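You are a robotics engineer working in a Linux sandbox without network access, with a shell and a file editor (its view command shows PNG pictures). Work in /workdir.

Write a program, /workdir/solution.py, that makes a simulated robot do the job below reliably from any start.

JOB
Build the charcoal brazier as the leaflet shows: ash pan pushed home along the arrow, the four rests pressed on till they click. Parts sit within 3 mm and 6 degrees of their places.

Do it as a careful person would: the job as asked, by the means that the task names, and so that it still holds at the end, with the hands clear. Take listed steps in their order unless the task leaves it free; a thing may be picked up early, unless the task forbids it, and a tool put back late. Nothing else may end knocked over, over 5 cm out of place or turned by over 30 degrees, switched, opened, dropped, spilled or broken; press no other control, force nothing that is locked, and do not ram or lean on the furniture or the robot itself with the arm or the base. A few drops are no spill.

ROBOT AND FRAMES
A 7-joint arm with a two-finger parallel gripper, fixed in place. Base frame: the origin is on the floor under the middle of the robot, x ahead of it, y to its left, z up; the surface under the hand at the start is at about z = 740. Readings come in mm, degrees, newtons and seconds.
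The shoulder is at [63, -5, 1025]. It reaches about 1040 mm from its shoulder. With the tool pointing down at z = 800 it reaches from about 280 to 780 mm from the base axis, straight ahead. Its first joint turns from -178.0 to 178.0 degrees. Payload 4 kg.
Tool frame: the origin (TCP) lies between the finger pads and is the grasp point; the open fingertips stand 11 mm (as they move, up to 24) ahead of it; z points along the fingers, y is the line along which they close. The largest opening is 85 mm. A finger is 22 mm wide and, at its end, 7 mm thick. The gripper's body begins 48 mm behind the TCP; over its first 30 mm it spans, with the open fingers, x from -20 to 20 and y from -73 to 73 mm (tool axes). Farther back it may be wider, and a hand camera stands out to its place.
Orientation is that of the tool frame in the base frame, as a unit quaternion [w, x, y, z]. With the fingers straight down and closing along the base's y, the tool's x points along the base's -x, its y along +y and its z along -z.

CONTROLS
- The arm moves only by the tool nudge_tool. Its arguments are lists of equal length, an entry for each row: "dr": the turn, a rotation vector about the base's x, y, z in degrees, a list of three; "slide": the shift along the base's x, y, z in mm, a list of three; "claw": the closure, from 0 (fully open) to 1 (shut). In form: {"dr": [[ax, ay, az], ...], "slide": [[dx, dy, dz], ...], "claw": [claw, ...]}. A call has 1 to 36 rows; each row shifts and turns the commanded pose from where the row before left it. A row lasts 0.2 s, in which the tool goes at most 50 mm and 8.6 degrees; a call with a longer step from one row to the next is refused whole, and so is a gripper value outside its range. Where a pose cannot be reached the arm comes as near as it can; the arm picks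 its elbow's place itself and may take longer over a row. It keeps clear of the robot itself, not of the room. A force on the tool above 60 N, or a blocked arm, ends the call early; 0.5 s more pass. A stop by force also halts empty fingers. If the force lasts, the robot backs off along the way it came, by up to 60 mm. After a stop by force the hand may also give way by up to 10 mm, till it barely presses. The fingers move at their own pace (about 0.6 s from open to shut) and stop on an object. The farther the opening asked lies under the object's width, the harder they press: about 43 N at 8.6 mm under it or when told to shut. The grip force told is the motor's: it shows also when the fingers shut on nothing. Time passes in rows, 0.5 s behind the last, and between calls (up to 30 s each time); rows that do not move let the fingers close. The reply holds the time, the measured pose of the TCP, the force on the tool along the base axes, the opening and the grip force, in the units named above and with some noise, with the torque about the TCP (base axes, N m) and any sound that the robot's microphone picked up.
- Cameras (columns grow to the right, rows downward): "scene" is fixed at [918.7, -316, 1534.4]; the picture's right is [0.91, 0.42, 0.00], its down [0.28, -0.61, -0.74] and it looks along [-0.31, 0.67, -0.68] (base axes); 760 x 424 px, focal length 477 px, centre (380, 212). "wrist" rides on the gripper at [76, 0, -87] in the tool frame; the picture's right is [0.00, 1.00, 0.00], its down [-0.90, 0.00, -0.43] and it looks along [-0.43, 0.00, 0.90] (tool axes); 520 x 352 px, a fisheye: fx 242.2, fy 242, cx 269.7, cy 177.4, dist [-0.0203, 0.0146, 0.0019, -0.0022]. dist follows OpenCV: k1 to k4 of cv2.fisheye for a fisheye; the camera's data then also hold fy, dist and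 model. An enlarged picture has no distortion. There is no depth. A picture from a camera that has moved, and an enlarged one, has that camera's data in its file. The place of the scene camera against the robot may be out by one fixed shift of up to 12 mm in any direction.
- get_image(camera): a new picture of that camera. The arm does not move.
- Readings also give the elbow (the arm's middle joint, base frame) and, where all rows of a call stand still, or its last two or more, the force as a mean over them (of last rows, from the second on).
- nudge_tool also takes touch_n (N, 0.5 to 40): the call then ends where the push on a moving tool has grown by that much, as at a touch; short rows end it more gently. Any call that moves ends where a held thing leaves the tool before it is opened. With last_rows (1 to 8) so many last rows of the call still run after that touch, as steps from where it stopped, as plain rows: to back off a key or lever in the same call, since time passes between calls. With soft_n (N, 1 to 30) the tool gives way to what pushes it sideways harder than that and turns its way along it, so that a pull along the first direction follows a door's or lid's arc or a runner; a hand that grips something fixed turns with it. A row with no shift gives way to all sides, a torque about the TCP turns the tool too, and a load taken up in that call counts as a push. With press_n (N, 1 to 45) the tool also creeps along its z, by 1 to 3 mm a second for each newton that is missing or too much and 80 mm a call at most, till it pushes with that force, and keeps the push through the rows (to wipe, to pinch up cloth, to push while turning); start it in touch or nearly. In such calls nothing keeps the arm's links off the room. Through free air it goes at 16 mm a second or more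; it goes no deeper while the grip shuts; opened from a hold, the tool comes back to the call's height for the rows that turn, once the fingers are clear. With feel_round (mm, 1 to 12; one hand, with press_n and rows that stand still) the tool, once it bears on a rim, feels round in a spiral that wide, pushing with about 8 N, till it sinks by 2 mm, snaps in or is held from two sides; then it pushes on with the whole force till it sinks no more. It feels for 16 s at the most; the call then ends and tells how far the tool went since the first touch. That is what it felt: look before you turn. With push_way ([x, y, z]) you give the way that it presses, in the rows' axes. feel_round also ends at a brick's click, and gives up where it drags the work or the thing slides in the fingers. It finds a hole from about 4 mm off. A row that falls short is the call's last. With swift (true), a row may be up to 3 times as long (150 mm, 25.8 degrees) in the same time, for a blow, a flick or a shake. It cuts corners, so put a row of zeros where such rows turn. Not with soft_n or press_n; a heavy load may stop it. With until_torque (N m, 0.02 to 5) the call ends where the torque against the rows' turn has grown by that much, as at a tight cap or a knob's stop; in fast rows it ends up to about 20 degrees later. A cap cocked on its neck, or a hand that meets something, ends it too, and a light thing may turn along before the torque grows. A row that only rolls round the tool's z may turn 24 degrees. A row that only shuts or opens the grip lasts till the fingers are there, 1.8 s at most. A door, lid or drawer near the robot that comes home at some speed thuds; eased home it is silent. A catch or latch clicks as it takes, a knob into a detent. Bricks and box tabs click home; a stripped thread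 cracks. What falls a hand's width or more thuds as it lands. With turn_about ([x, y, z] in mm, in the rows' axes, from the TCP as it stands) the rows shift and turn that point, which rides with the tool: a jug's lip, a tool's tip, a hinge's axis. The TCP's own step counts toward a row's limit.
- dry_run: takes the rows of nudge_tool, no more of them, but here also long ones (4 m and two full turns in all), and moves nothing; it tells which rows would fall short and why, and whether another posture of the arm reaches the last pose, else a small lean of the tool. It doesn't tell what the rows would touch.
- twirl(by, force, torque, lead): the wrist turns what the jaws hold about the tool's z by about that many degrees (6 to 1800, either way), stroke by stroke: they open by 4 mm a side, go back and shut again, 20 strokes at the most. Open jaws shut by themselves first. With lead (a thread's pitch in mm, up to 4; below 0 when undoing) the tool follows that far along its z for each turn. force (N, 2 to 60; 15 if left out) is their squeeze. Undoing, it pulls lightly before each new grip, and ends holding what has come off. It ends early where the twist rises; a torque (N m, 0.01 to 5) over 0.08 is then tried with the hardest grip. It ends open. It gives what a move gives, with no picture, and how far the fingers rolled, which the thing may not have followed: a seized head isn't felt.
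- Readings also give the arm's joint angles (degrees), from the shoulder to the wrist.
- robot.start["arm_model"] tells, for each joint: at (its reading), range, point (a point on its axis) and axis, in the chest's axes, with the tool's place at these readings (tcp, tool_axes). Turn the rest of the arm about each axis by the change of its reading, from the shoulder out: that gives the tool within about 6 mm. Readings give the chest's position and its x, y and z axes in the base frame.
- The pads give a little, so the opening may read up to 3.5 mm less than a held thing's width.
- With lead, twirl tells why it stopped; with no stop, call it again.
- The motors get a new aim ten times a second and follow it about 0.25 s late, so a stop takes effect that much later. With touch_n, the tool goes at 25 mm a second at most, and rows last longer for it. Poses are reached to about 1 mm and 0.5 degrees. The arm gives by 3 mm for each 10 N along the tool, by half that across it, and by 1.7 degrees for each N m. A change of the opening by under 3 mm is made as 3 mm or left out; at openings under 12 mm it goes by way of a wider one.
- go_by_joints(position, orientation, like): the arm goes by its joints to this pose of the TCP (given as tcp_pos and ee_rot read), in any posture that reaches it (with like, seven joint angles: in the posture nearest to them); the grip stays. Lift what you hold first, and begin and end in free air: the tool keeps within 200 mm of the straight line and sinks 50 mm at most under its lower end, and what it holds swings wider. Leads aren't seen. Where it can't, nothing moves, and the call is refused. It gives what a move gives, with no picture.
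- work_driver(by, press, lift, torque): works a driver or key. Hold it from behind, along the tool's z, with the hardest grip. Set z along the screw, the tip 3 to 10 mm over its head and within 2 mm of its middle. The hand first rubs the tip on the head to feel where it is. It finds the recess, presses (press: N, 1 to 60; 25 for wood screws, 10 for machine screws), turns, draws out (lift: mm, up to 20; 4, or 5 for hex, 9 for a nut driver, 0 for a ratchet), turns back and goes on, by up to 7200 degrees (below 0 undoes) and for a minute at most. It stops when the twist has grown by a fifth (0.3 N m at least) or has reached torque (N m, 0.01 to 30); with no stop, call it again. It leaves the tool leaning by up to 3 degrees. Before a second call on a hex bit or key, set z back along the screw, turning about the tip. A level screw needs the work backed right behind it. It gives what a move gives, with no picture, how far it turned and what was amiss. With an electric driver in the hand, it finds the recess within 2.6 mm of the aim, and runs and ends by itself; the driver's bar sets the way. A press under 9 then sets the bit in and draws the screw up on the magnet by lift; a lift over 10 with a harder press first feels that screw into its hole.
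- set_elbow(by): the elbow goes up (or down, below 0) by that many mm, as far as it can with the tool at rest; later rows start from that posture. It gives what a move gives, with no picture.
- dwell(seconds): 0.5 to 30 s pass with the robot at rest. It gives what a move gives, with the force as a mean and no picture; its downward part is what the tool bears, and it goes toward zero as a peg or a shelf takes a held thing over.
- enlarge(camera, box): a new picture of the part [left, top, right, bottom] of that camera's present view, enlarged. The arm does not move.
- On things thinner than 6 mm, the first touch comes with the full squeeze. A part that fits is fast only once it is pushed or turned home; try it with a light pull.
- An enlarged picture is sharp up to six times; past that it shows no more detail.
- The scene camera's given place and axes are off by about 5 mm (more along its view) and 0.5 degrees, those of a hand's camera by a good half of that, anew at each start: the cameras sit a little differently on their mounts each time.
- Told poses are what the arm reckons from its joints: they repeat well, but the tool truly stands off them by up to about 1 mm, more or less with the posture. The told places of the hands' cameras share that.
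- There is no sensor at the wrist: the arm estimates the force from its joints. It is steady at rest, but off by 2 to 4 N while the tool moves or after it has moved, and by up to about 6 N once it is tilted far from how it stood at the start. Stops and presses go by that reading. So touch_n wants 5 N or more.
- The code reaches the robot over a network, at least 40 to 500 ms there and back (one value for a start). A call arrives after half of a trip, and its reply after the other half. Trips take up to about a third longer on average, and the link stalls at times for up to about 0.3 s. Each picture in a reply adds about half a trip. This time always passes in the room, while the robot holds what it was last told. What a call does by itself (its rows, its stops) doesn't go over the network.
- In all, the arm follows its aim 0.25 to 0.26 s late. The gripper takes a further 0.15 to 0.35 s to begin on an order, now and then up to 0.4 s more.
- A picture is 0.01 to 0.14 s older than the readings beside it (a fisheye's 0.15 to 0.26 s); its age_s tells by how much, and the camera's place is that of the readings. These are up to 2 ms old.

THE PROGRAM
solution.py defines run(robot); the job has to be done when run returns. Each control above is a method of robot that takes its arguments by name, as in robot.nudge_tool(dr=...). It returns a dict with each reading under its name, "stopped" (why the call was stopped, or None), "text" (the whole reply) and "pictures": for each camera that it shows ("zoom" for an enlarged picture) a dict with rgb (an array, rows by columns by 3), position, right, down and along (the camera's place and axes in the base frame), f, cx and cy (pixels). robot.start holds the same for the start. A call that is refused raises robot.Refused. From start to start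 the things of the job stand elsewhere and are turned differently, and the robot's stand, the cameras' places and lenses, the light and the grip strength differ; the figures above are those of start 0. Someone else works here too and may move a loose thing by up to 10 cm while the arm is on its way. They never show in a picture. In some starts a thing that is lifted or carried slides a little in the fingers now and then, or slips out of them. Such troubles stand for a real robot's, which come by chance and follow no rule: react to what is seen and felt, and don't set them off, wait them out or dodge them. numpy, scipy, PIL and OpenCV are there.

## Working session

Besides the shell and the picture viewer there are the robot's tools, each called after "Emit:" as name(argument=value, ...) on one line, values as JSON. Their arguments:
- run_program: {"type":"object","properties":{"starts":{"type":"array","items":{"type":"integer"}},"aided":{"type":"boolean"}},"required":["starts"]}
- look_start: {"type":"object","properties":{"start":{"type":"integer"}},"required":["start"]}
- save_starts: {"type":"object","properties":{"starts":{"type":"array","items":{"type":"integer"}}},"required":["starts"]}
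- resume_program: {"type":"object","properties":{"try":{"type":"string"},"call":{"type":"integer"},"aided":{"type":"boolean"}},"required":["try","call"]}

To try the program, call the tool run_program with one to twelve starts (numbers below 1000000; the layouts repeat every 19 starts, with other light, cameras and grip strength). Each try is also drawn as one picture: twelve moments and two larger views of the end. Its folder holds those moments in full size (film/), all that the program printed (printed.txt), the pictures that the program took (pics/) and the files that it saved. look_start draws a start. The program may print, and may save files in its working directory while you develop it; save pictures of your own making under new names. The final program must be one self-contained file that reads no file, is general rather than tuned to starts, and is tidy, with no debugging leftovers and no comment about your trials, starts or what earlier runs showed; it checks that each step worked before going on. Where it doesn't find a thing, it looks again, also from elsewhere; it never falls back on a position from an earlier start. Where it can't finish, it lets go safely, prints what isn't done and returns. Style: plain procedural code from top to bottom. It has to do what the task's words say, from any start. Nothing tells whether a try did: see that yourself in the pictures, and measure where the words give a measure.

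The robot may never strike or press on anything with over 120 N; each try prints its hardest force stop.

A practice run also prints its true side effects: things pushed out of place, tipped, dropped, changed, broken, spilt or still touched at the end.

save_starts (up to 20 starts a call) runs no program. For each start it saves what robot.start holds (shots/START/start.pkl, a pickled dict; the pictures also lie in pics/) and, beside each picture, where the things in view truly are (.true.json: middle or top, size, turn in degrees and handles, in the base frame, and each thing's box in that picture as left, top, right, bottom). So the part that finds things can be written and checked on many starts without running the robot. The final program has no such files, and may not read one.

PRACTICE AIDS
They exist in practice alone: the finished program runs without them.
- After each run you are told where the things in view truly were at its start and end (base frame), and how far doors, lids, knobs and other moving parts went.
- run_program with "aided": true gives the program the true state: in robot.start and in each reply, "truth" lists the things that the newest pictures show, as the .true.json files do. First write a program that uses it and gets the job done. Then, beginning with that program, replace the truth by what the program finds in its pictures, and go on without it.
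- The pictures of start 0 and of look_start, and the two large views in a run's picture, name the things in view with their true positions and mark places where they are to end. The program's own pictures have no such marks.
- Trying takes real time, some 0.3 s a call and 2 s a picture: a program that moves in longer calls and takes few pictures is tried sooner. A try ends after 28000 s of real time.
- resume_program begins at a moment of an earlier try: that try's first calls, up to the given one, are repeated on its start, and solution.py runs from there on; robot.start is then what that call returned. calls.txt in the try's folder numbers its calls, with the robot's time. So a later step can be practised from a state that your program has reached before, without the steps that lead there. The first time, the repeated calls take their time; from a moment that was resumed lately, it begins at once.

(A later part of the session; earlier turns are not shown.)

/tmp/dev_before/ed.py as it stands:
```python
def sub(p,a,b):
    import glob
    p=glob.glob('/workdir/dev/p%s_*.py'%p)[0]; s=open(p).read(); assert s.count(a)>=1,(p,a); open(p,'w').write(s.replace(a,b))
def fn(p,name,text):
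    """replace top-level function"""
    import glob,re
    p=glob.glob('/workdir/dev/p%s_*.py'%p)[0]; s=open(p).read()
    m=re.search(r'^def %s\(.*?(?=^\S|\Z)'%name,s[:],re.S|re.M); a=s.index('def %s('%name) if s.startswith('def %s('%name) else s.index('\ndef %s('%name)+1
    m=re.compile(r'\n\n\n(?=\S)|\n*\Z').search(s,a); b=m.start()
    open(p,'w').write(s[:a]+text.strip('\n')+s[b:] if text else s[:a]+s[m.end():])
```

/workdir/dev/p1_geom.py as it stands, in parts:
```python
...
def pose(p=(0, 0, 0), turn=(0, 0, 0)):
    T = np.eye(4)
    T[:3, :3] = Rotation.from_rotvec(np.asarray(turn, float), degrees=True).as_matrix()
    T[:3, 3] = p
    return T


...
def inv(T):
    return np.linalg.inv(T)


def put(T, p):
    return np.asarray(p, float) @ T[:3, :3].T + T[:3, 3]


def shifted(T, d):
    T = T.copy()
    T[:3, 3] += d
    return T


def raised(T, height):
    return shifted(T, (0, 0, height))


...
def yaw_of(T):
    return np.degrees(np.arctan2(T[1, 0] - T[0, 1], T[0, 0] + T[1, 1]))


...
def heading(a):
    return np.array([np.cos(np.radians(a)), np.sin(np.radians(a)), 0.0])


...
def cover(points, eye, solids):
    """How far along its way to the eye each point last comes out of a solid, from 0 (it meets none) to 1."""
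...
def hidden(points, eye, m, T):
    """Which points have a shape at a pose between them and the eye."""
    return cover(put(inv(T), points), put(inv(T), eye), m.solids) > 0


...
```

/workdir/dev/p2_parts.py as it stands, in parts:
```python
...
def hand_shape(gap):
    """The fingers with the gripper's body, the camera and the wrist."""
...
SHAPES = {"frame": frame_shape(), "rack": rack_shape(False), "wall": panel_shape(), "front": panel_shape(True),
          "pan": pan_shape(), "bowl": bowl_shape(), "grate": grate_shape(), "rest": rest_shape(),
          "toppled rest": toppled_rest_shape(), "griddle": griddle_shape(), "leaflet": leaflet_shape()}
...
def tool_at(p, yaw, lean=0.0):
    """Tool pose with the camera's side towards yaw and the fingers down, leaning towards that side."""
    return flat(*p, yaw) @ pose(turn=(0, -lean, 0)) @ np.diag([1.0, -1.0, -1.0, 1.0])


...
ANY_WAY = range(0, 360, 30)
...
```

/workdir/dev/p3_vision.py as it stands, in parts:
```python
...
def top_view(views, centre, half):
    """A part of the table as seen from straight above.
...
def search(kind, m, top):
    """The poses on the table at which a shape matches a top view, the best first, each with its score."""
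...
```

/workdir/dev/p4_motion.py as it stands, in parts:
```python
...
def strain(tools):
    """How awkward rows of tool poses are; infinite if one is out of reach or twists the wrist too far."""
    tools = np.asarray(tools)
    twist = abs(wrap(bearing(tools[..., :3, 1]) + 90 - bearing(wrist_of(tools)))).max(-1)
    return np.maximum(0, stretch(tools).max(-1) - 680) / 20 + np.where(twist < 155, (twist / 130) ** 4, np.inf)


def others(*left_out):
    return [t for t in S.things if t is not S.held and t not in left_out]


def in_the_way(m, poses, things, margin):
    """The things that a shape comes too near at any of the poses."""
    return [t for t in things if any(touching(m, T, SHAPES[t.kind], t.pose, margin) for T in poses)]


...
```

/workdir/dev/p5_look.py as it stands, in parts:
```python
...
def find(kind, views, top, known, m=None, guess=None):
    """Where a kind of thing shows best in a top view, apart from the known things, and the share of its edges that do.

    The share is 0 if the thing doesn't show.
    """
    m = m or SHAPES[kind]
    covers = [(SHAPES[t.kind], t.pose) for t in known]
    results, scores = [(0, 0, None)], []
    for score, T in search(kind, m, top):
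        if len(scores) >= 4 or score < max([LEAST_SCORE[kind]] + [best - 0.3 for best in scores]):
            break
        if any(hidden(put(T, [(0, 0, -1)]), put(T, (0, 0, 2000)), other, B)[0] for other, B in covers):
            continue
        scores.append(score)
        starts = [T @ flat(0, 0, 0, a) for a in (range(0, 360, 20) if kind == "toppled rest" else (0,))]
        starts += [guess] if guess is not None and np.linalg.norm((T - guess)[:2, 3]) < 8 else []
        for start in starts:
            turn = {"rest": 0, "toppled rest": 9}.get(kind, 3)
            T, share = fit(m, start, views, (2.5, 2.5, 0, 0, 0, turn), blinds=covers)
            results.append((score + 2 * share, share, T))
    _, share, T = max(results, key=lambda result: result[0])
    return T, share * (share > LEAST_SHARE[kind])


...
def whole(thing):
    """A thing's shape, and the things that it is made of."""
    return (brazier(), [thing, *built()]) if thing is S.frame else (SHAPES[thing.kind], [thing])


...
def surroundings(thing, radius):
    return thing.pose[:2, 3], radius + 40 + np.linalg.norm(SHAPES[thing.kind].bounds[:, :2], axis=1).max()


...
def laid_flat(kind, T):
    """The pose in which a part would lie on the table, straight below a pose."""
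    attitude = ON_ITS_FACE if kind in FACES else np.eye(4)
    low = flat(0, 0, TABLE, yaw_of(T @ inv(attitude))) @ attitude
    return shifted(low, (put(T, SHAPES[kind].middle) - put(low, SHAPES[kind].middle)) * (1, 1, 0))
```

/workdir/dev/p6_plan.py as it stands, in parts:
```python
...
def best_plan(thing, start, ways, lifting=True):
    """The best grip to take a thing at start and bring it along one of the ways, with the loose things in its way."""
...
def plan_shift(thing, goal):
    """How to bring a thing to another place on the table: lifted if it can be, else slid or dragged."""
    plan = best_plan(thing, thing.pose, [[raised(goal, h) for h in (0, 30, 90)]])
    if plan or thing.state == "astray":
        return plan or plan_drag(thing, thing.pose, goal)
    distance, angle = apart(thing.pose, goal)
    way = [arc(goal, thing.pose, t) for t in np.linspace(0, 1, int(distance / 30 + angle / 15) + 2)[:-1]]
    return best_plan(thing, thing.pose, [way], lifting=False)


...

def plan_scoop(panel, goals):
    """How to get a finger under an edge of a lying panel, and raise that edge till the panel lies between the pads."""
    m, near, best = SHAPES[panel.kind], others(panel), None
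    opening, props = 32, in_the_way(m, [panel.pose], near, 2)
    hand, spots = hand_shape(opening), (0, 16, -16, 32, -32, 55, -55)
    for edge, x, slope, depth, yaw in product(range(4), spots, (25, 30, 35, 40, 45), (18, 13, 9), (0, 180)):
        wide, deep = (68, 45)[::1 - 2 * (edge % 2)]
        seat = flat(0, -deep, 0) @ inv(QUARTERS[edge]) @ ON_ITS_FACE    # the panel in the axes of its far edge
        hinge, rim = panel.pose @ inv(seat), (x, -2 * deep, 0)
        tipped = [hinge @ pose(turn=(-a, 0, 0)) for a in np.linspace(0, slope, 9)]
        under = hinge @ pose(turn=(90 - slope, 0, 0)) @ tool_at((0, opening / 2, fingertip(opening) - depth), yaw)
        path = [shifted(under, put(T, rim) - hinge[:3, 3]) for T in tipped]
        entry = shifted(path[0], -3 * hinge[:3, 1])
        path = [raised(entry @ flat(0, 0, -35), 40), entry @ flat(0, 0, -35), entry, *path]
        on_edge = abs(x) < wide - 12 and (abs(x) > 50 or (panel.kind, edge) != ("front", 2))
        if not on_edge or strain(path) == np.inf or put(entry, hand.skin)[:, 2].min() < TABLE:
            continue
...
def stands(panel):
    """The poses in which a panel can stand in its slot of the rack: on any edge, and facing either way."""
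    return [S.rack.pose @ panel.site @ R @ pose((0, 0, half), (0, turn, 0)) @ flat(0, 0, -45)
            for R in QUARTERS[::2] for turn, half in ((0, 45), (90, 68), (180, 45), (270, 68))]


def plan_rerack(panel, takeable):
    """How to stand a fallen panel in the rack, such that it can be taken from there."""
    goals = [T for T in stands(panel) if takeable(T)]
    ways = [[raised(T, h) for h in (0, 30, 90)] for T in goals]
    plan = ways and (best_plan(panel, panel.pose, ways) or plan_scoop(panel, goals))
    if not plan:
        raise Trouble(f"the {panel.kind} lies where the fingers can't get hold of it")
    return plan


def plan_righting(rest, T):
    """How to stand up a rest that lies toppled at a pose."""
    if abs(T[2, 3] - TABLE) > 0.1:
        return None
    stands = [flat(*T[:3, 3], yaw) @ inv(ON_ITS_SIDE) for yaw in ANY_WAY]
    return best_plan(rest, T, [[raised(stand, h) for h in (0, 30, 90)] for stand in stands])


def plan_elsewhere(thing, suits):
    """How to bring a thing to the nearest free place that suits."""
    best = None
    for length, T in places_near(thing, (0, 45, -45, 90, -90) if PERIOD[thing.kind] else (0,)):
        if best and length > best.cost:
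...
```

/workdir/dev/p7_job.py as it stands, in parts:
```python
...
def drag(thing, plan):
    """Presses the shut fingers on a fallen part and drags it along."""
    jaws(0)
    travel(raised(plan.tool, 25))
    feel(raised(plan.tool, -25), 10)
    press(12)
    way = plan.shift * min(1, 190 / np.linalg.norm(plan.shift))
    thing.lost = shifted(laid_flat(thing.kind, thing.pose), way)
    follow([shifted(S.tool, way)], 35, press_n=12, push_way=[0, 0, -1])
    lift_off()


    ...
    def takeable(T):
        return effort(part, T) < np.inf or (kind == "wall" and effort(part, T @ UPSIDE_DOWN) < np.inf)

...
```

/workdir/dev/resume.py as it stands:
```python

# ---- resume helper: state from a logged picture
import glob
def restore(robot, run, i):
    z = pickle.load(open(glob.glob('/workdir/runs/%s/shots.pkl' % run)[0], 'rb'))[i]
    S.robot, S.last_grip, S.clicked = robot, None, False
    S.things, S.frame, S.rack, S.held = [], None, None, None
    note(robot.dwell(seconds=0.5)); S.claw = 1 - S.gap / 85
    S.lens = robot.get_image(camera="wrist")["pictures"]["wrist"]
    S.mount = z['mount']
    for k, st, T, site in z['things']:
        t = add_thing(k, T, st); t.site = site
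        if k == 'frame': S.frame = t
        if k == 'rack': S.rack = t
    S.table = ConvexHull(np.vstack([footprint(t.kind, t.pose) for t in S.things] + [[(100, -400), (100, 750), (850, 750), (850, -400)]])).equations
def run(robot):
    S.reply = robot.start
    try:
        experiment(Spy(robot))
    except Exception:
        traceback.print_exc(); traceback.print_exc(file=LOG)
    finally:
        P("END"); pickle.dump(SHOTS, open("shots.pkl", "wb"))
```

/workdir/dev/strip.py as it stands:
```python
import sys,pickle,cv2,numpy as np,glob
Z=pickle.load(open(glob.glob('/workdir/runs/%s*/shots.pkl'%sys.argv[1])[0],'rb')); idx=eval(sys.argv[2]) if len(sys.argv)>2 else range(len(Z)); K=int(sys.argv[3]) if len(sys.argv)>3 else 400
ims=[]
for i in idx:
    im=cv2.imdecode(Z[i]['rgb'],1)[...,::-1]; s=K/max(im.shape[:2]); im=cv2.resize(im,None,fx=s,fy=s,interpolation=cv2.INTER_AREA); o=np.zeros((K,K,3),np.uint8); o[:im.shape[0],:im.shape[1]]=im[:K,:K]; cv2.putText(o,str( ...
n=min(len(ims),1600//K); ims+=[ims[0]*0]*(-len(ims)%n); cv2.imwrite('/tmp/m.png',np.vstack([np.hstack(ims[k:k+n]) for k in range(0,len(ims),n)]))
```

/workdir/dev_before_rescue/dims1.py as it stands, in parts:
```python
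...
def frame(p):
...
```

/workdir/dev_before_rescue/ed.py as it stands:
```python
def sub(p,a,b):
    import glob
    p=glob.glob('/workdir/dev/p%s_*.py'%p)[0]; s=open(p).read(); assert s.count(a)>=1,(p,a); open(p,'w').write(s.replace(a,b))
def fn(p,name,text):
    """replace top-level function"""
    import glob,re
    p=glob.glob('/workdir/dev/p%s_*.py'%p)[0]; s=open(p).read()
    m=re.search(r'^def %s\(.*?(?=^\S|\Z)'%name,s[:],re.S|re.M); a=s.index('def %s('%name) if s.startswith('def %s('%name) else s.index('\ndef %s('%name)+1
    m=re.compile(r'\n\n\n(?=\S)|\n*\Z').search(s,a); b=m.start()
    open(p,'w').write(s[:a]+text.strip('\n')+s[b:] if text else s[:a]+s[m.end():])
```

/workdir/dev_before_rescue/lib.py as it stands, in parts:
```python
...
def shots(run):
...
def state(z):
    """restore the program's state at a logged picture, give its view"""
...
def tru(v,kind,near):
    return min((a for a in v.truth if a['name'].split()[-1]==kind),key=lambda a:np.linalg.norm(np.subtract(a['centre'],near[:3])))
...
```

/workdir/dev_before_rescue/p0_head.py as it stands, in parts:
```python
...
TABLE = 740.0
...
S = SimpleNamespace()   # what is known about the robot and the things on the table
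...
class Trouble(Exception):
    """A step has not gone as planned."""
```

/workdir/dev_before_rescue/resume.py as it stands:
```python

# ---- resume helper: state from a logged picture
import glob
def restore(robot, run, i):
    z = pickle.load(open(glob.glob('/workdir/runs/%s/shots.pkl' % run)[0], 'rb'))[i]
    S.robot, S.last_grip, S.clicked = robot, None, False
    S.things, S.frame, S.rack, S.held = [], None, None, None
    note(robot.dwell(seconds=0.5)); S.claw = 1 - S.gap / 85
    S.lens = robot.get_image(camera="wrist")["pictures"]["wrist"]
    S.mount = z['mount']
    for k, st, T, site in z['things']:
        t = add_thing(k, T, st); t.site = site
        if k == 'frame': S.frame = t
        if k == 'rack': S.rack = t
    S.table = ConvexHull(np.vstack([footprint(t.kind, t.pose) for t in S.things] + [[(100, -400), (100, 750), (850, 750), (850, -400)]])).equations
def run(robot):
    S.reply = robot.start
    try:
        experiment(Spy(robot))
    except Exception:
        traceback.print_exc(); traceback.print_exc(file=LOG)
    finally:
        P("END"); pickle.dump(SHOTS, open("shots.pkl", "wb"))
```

```bash
cd /workdir && export OMP_NUM_THREADS=1 && python - <<'E'
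import sys; sys.path.insert(0,'dev')
from ed import *
fn(6,'plan_drag','''
def plan_drag(thing, goal):
    """How to drag a fallen part to a goal, with the shut fingers pressed on it."""
    m, near, start = SHAPES[thing.kind], others(thing), thing.pose
    change = put(goal, m.middle) - put(start, m.middle)
    way = change * (1, 1, 0)
    steps = np.linspace(0, 1, int(np.linalg.norm(way) / 10) + 2)[1:, None] * way
    lows = [shifted(goal, d - way) for d in steps]
    props = in_the_way(m, [shifted(goal, (0, 0, h) - way) for h in (0, 10)], near, 5)
    met = in_the_way(m, [shifted(raised(start, 4), d) for d in steps], near, -0.5)
    met += in_the_way(m, lows, [t for t in near if t not in props], 5)
    if not all(map(is_light, met)):
        return None
    for aside in [np.zeros(3)] + [28 * heading(a) for a in range(0, 360, 60)]:
        below = put(start, m.middle) * (1, 1, 0) + aside + (0, 0, TABLE - 1)
        height = 1000 * cover(put(inv(start), [below]), put(inv(start), below + (0, 0, 1000)), m.solids)[0]
        tools = [tool_at(below + (0, 0, height), yaw, lean) @ pose((0, 0, -24)) for yaw in ANY_WAY for lean in (0, 20)]
        paths = [[raised(T, 50), T, *[shifted(T, d) for d in steps[::-3]], shifted(raised(T, 6), change)] for T in tools]
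        for path in sorted(paths, key=strain) if height else []:
            blockers = list(dict.fromkeys(met + in_the_way(hand_shape(0), path, [t for t in near if t not in props], 4)
                                          + in_the_way(hand_shape(0), path, props, 1)))
            if strain(path) < np.inf and all(map(is_light, blockers)):
                return SimpleNamespace(act=drag, tool=path[1], shift=way, goal=goal, blockers=blockers,
                                       sweep=[(hand_shape(0), path), (m, lows)])
    return None
''')
sub(6,"plan_drag(thing, thing.pose, goal)","plan_drag(thing, goal)")
sub(7,"shifted(laid_flat(thing.kind, thing.pose), way)","shifted(plan.goal, way - plan.shift)")
sub(6,"def plan_scoop(panel, goals):","def plan_scoop(panel, start, goals):")
sub(6,"in_the_way(m, [panel.pose], near, 2)","in_the_way(m, [start], near, 2)")
sub(6,"hinge, rim = panel.pose @ inv(seat)","hinge, rim = start @ inv(seat)")
fn(6,'plan_rerack','''
def plan_rerack(panel, takeable):
    """How to stand a fallen panel in the rack, such that it can be taken from there.

    A panel that lies on top of something may have to be dragged first, till an edge juts out.
    """
    goals = [T for T in stands(panel) if takeable(T)]
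    ways = [[raised(T, h) for h in (0, 30, 90)] for T in goals]
    plan = ways and (best_plan(panel, panel.pose, ways) or plan_scoop(panel, panel.pose, goals))
    if plan:
        return plan
    plans = []
    for d, a in product((25, 45), range(0, 360, 30)):
        T = shifted(panel.pose, d * heading(a))
        beyond = put(T, SHAPES[panel.kind].middle) + 15 * heading(a)
        borne = any(hidden(np.array([beyond - (0, 0, 12)]), beyond, SHAPES[t.kind], t.pose)[0] for t in others(panel))
        if borne and (step := plan_drag(panel, T)) and (then := plan_scoop(panel, T, goals)):
            plans.append((then.cost + 6 * len(step.blockers) + d / 20, step))
    if not plans:
        raise Trouble(f"the {panel.kind} lies where the fingers can't get hold of it")
    return min(plans, key=lambda option: option[0])[1]
''')
sub(5,'''        if any(hidden(put(T, [(0, 0, -1)]), put(T, (0, 0, 2000)), other, B)[0] for other, B in covers):
''','''        if any(hidden(put(T, [(0, 0, -1)]), put(T, (0, 0, 2000)), SHAPES[t.kind], t.pose)[0] for t in known if t.state != "astray"):
''')
E
python - <<'E'
exec(open('/workdir/dev/lib.py').read())
def scoop():0
Z=shots('043_start46'); v=state(Z[6]); t=[u for u in S.things if u.state=='astray'][0]
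t0=time.time(); p=plan_rerack(t,lambda T:True); print(p.act,p.shift,p.blockers,time.time()-t0)
Z=shots('041_start51')
for idx in ([0,1,2],[10],[9]):
    V=[state(Z[i]) for i in idx]; 
    if idx==[0,1,2]:
        b=[u for u in Z[6]['things'] if u[0]=='bowl'][0]; B=[u for u in S.things if u.kind=='bowl'][0]; B.pose,B.state=b[2],'astray'
    m,mem=whole(S.frame); top=top_view(V,*surroundings(S.frame,130)); r=search('frame',m,top)
    print(idx,[(round(s,2),T[:2,3].round(),round(yaw_of(T))) for s,T in r[:4]], tru(V[0],'frame',S.frame.pose[:3,3]))
    print(find('frame',V,top,others(*mem),m,S.frame.pose)[1])
E
python dev/strip.py 041 "[0,1,9,10,11,12,13,14]"
```

```text
<function drag at 0x7f5978e44c20> [-38.97  22.5    0.  ] [] 33.600560426712036
[0, 1, 2] [(0.3, array([350., 242.]), 178), (0.27, array([560.,  71.]), -89), (0.24, array([389., 245.]), 178), (0.23, array([563., -79.]), -89)] {'name': 'brazier frame', 'centre': [558.0, 70.0, 803.0], 'size': [180.0, 180.0, 126.0], 'yaw': -88.0, 'tilt': 0, 'foot_top_z': [740.0, 866.0]}
0
[10] [(0.39, array([563., -82.]), -51), (0.38, array([350., 248.]), 178), (0.37, array([584., -64.]), 42), (0.31, array([392., 248.]), 178)] {'name': 'brazier frame', 'centre': [558.0, 70.0, 803.0], 'size': [180.0, 180.0, 126.0], 'yaw': -88.0, 'tilt': 0, 'foot_top_z': [740.0, 866.0]}
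0.0
[9] [(0.4, array([560.,  71.]), -84), (0.26, array([539.,  71.]), -89), (0.25, array([557., 110.]), -89), (0.24, array([560.,  92.]), -84)] {'name': 'brazier frame', 'centre': [558.0, 70.0, 803.0], 'size': [180.0, 180.0, 126.0], 'yaw': -88.0, 'tilt': 0, 'foot_top_z': [740.0, 866.0]}
0.5662434697151184
```

View /tmp/m.png

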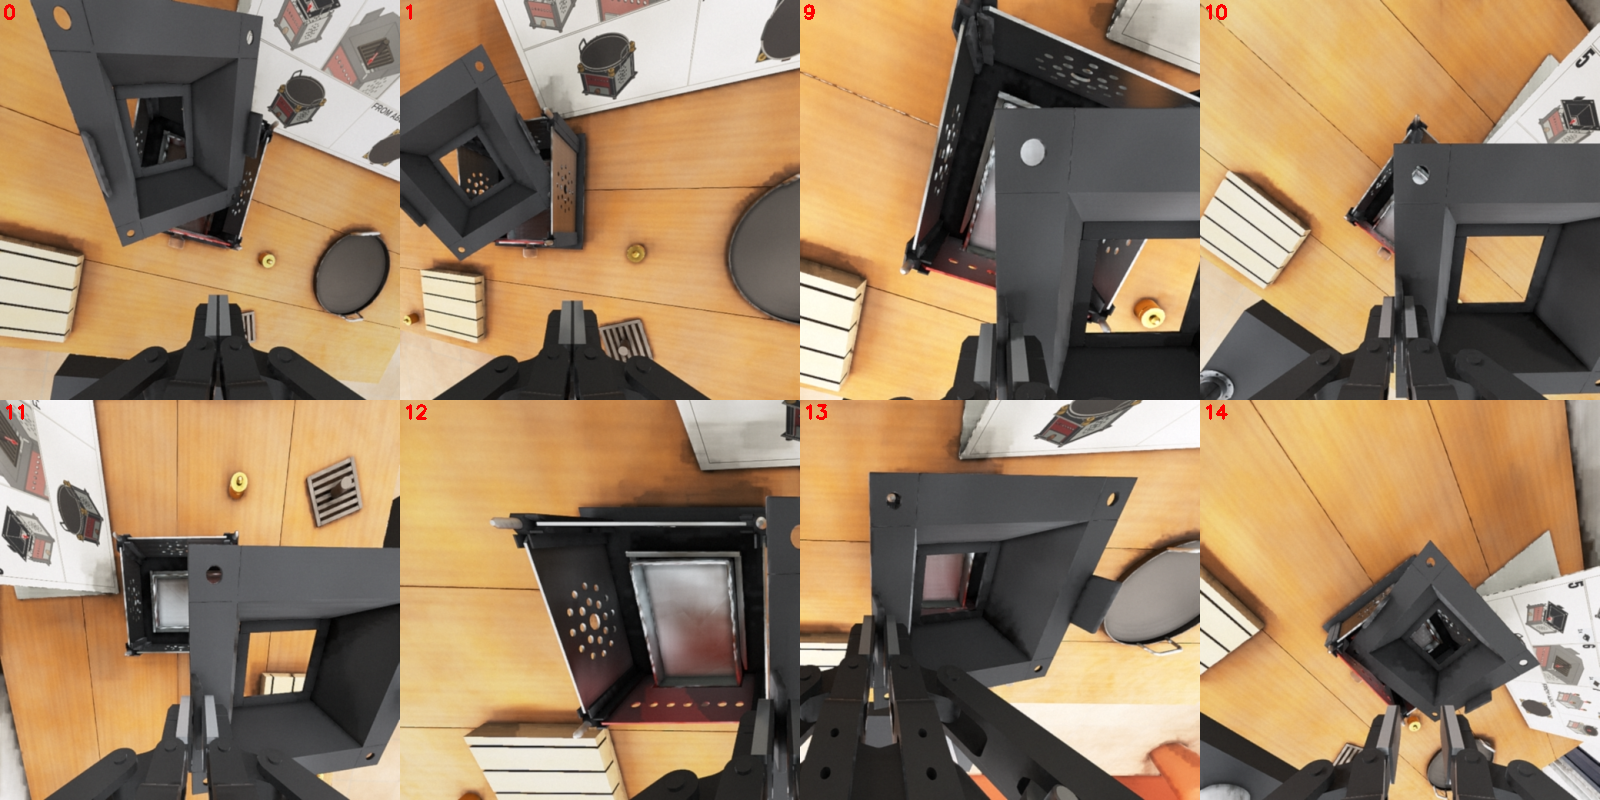

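```bash
cd /workdir; wc -l dev/p[0-9]_*.py; cat dev/mk.sh dev/mkx.sh
```

```text
   37 dev/p0_head.py
  210 dev/p1_geom.py
  269 dev/p2_parts.py
  313 dev/p3_vision.py
  206 dev/p4_motion.py
  264 dev/p5_look.py
  255 dev/p6_plan.py
  421 dev/p7_job.py
 1975 total
#!/bin/sh
# mk.sh [dev]
cd /workdir; cat dev/p[0-9]_*.py > solution.py
[ "$1" = dev ] && cat dev/wrap.py >> solution.py
python -c "import ast;ast.parse(open('solution.py').read())"
#!/bin/sh
cd /workdir; cat dev/p[0-9]_*.py dev/wrap.py dev/resume.py dev/$1.py > solution.py
```

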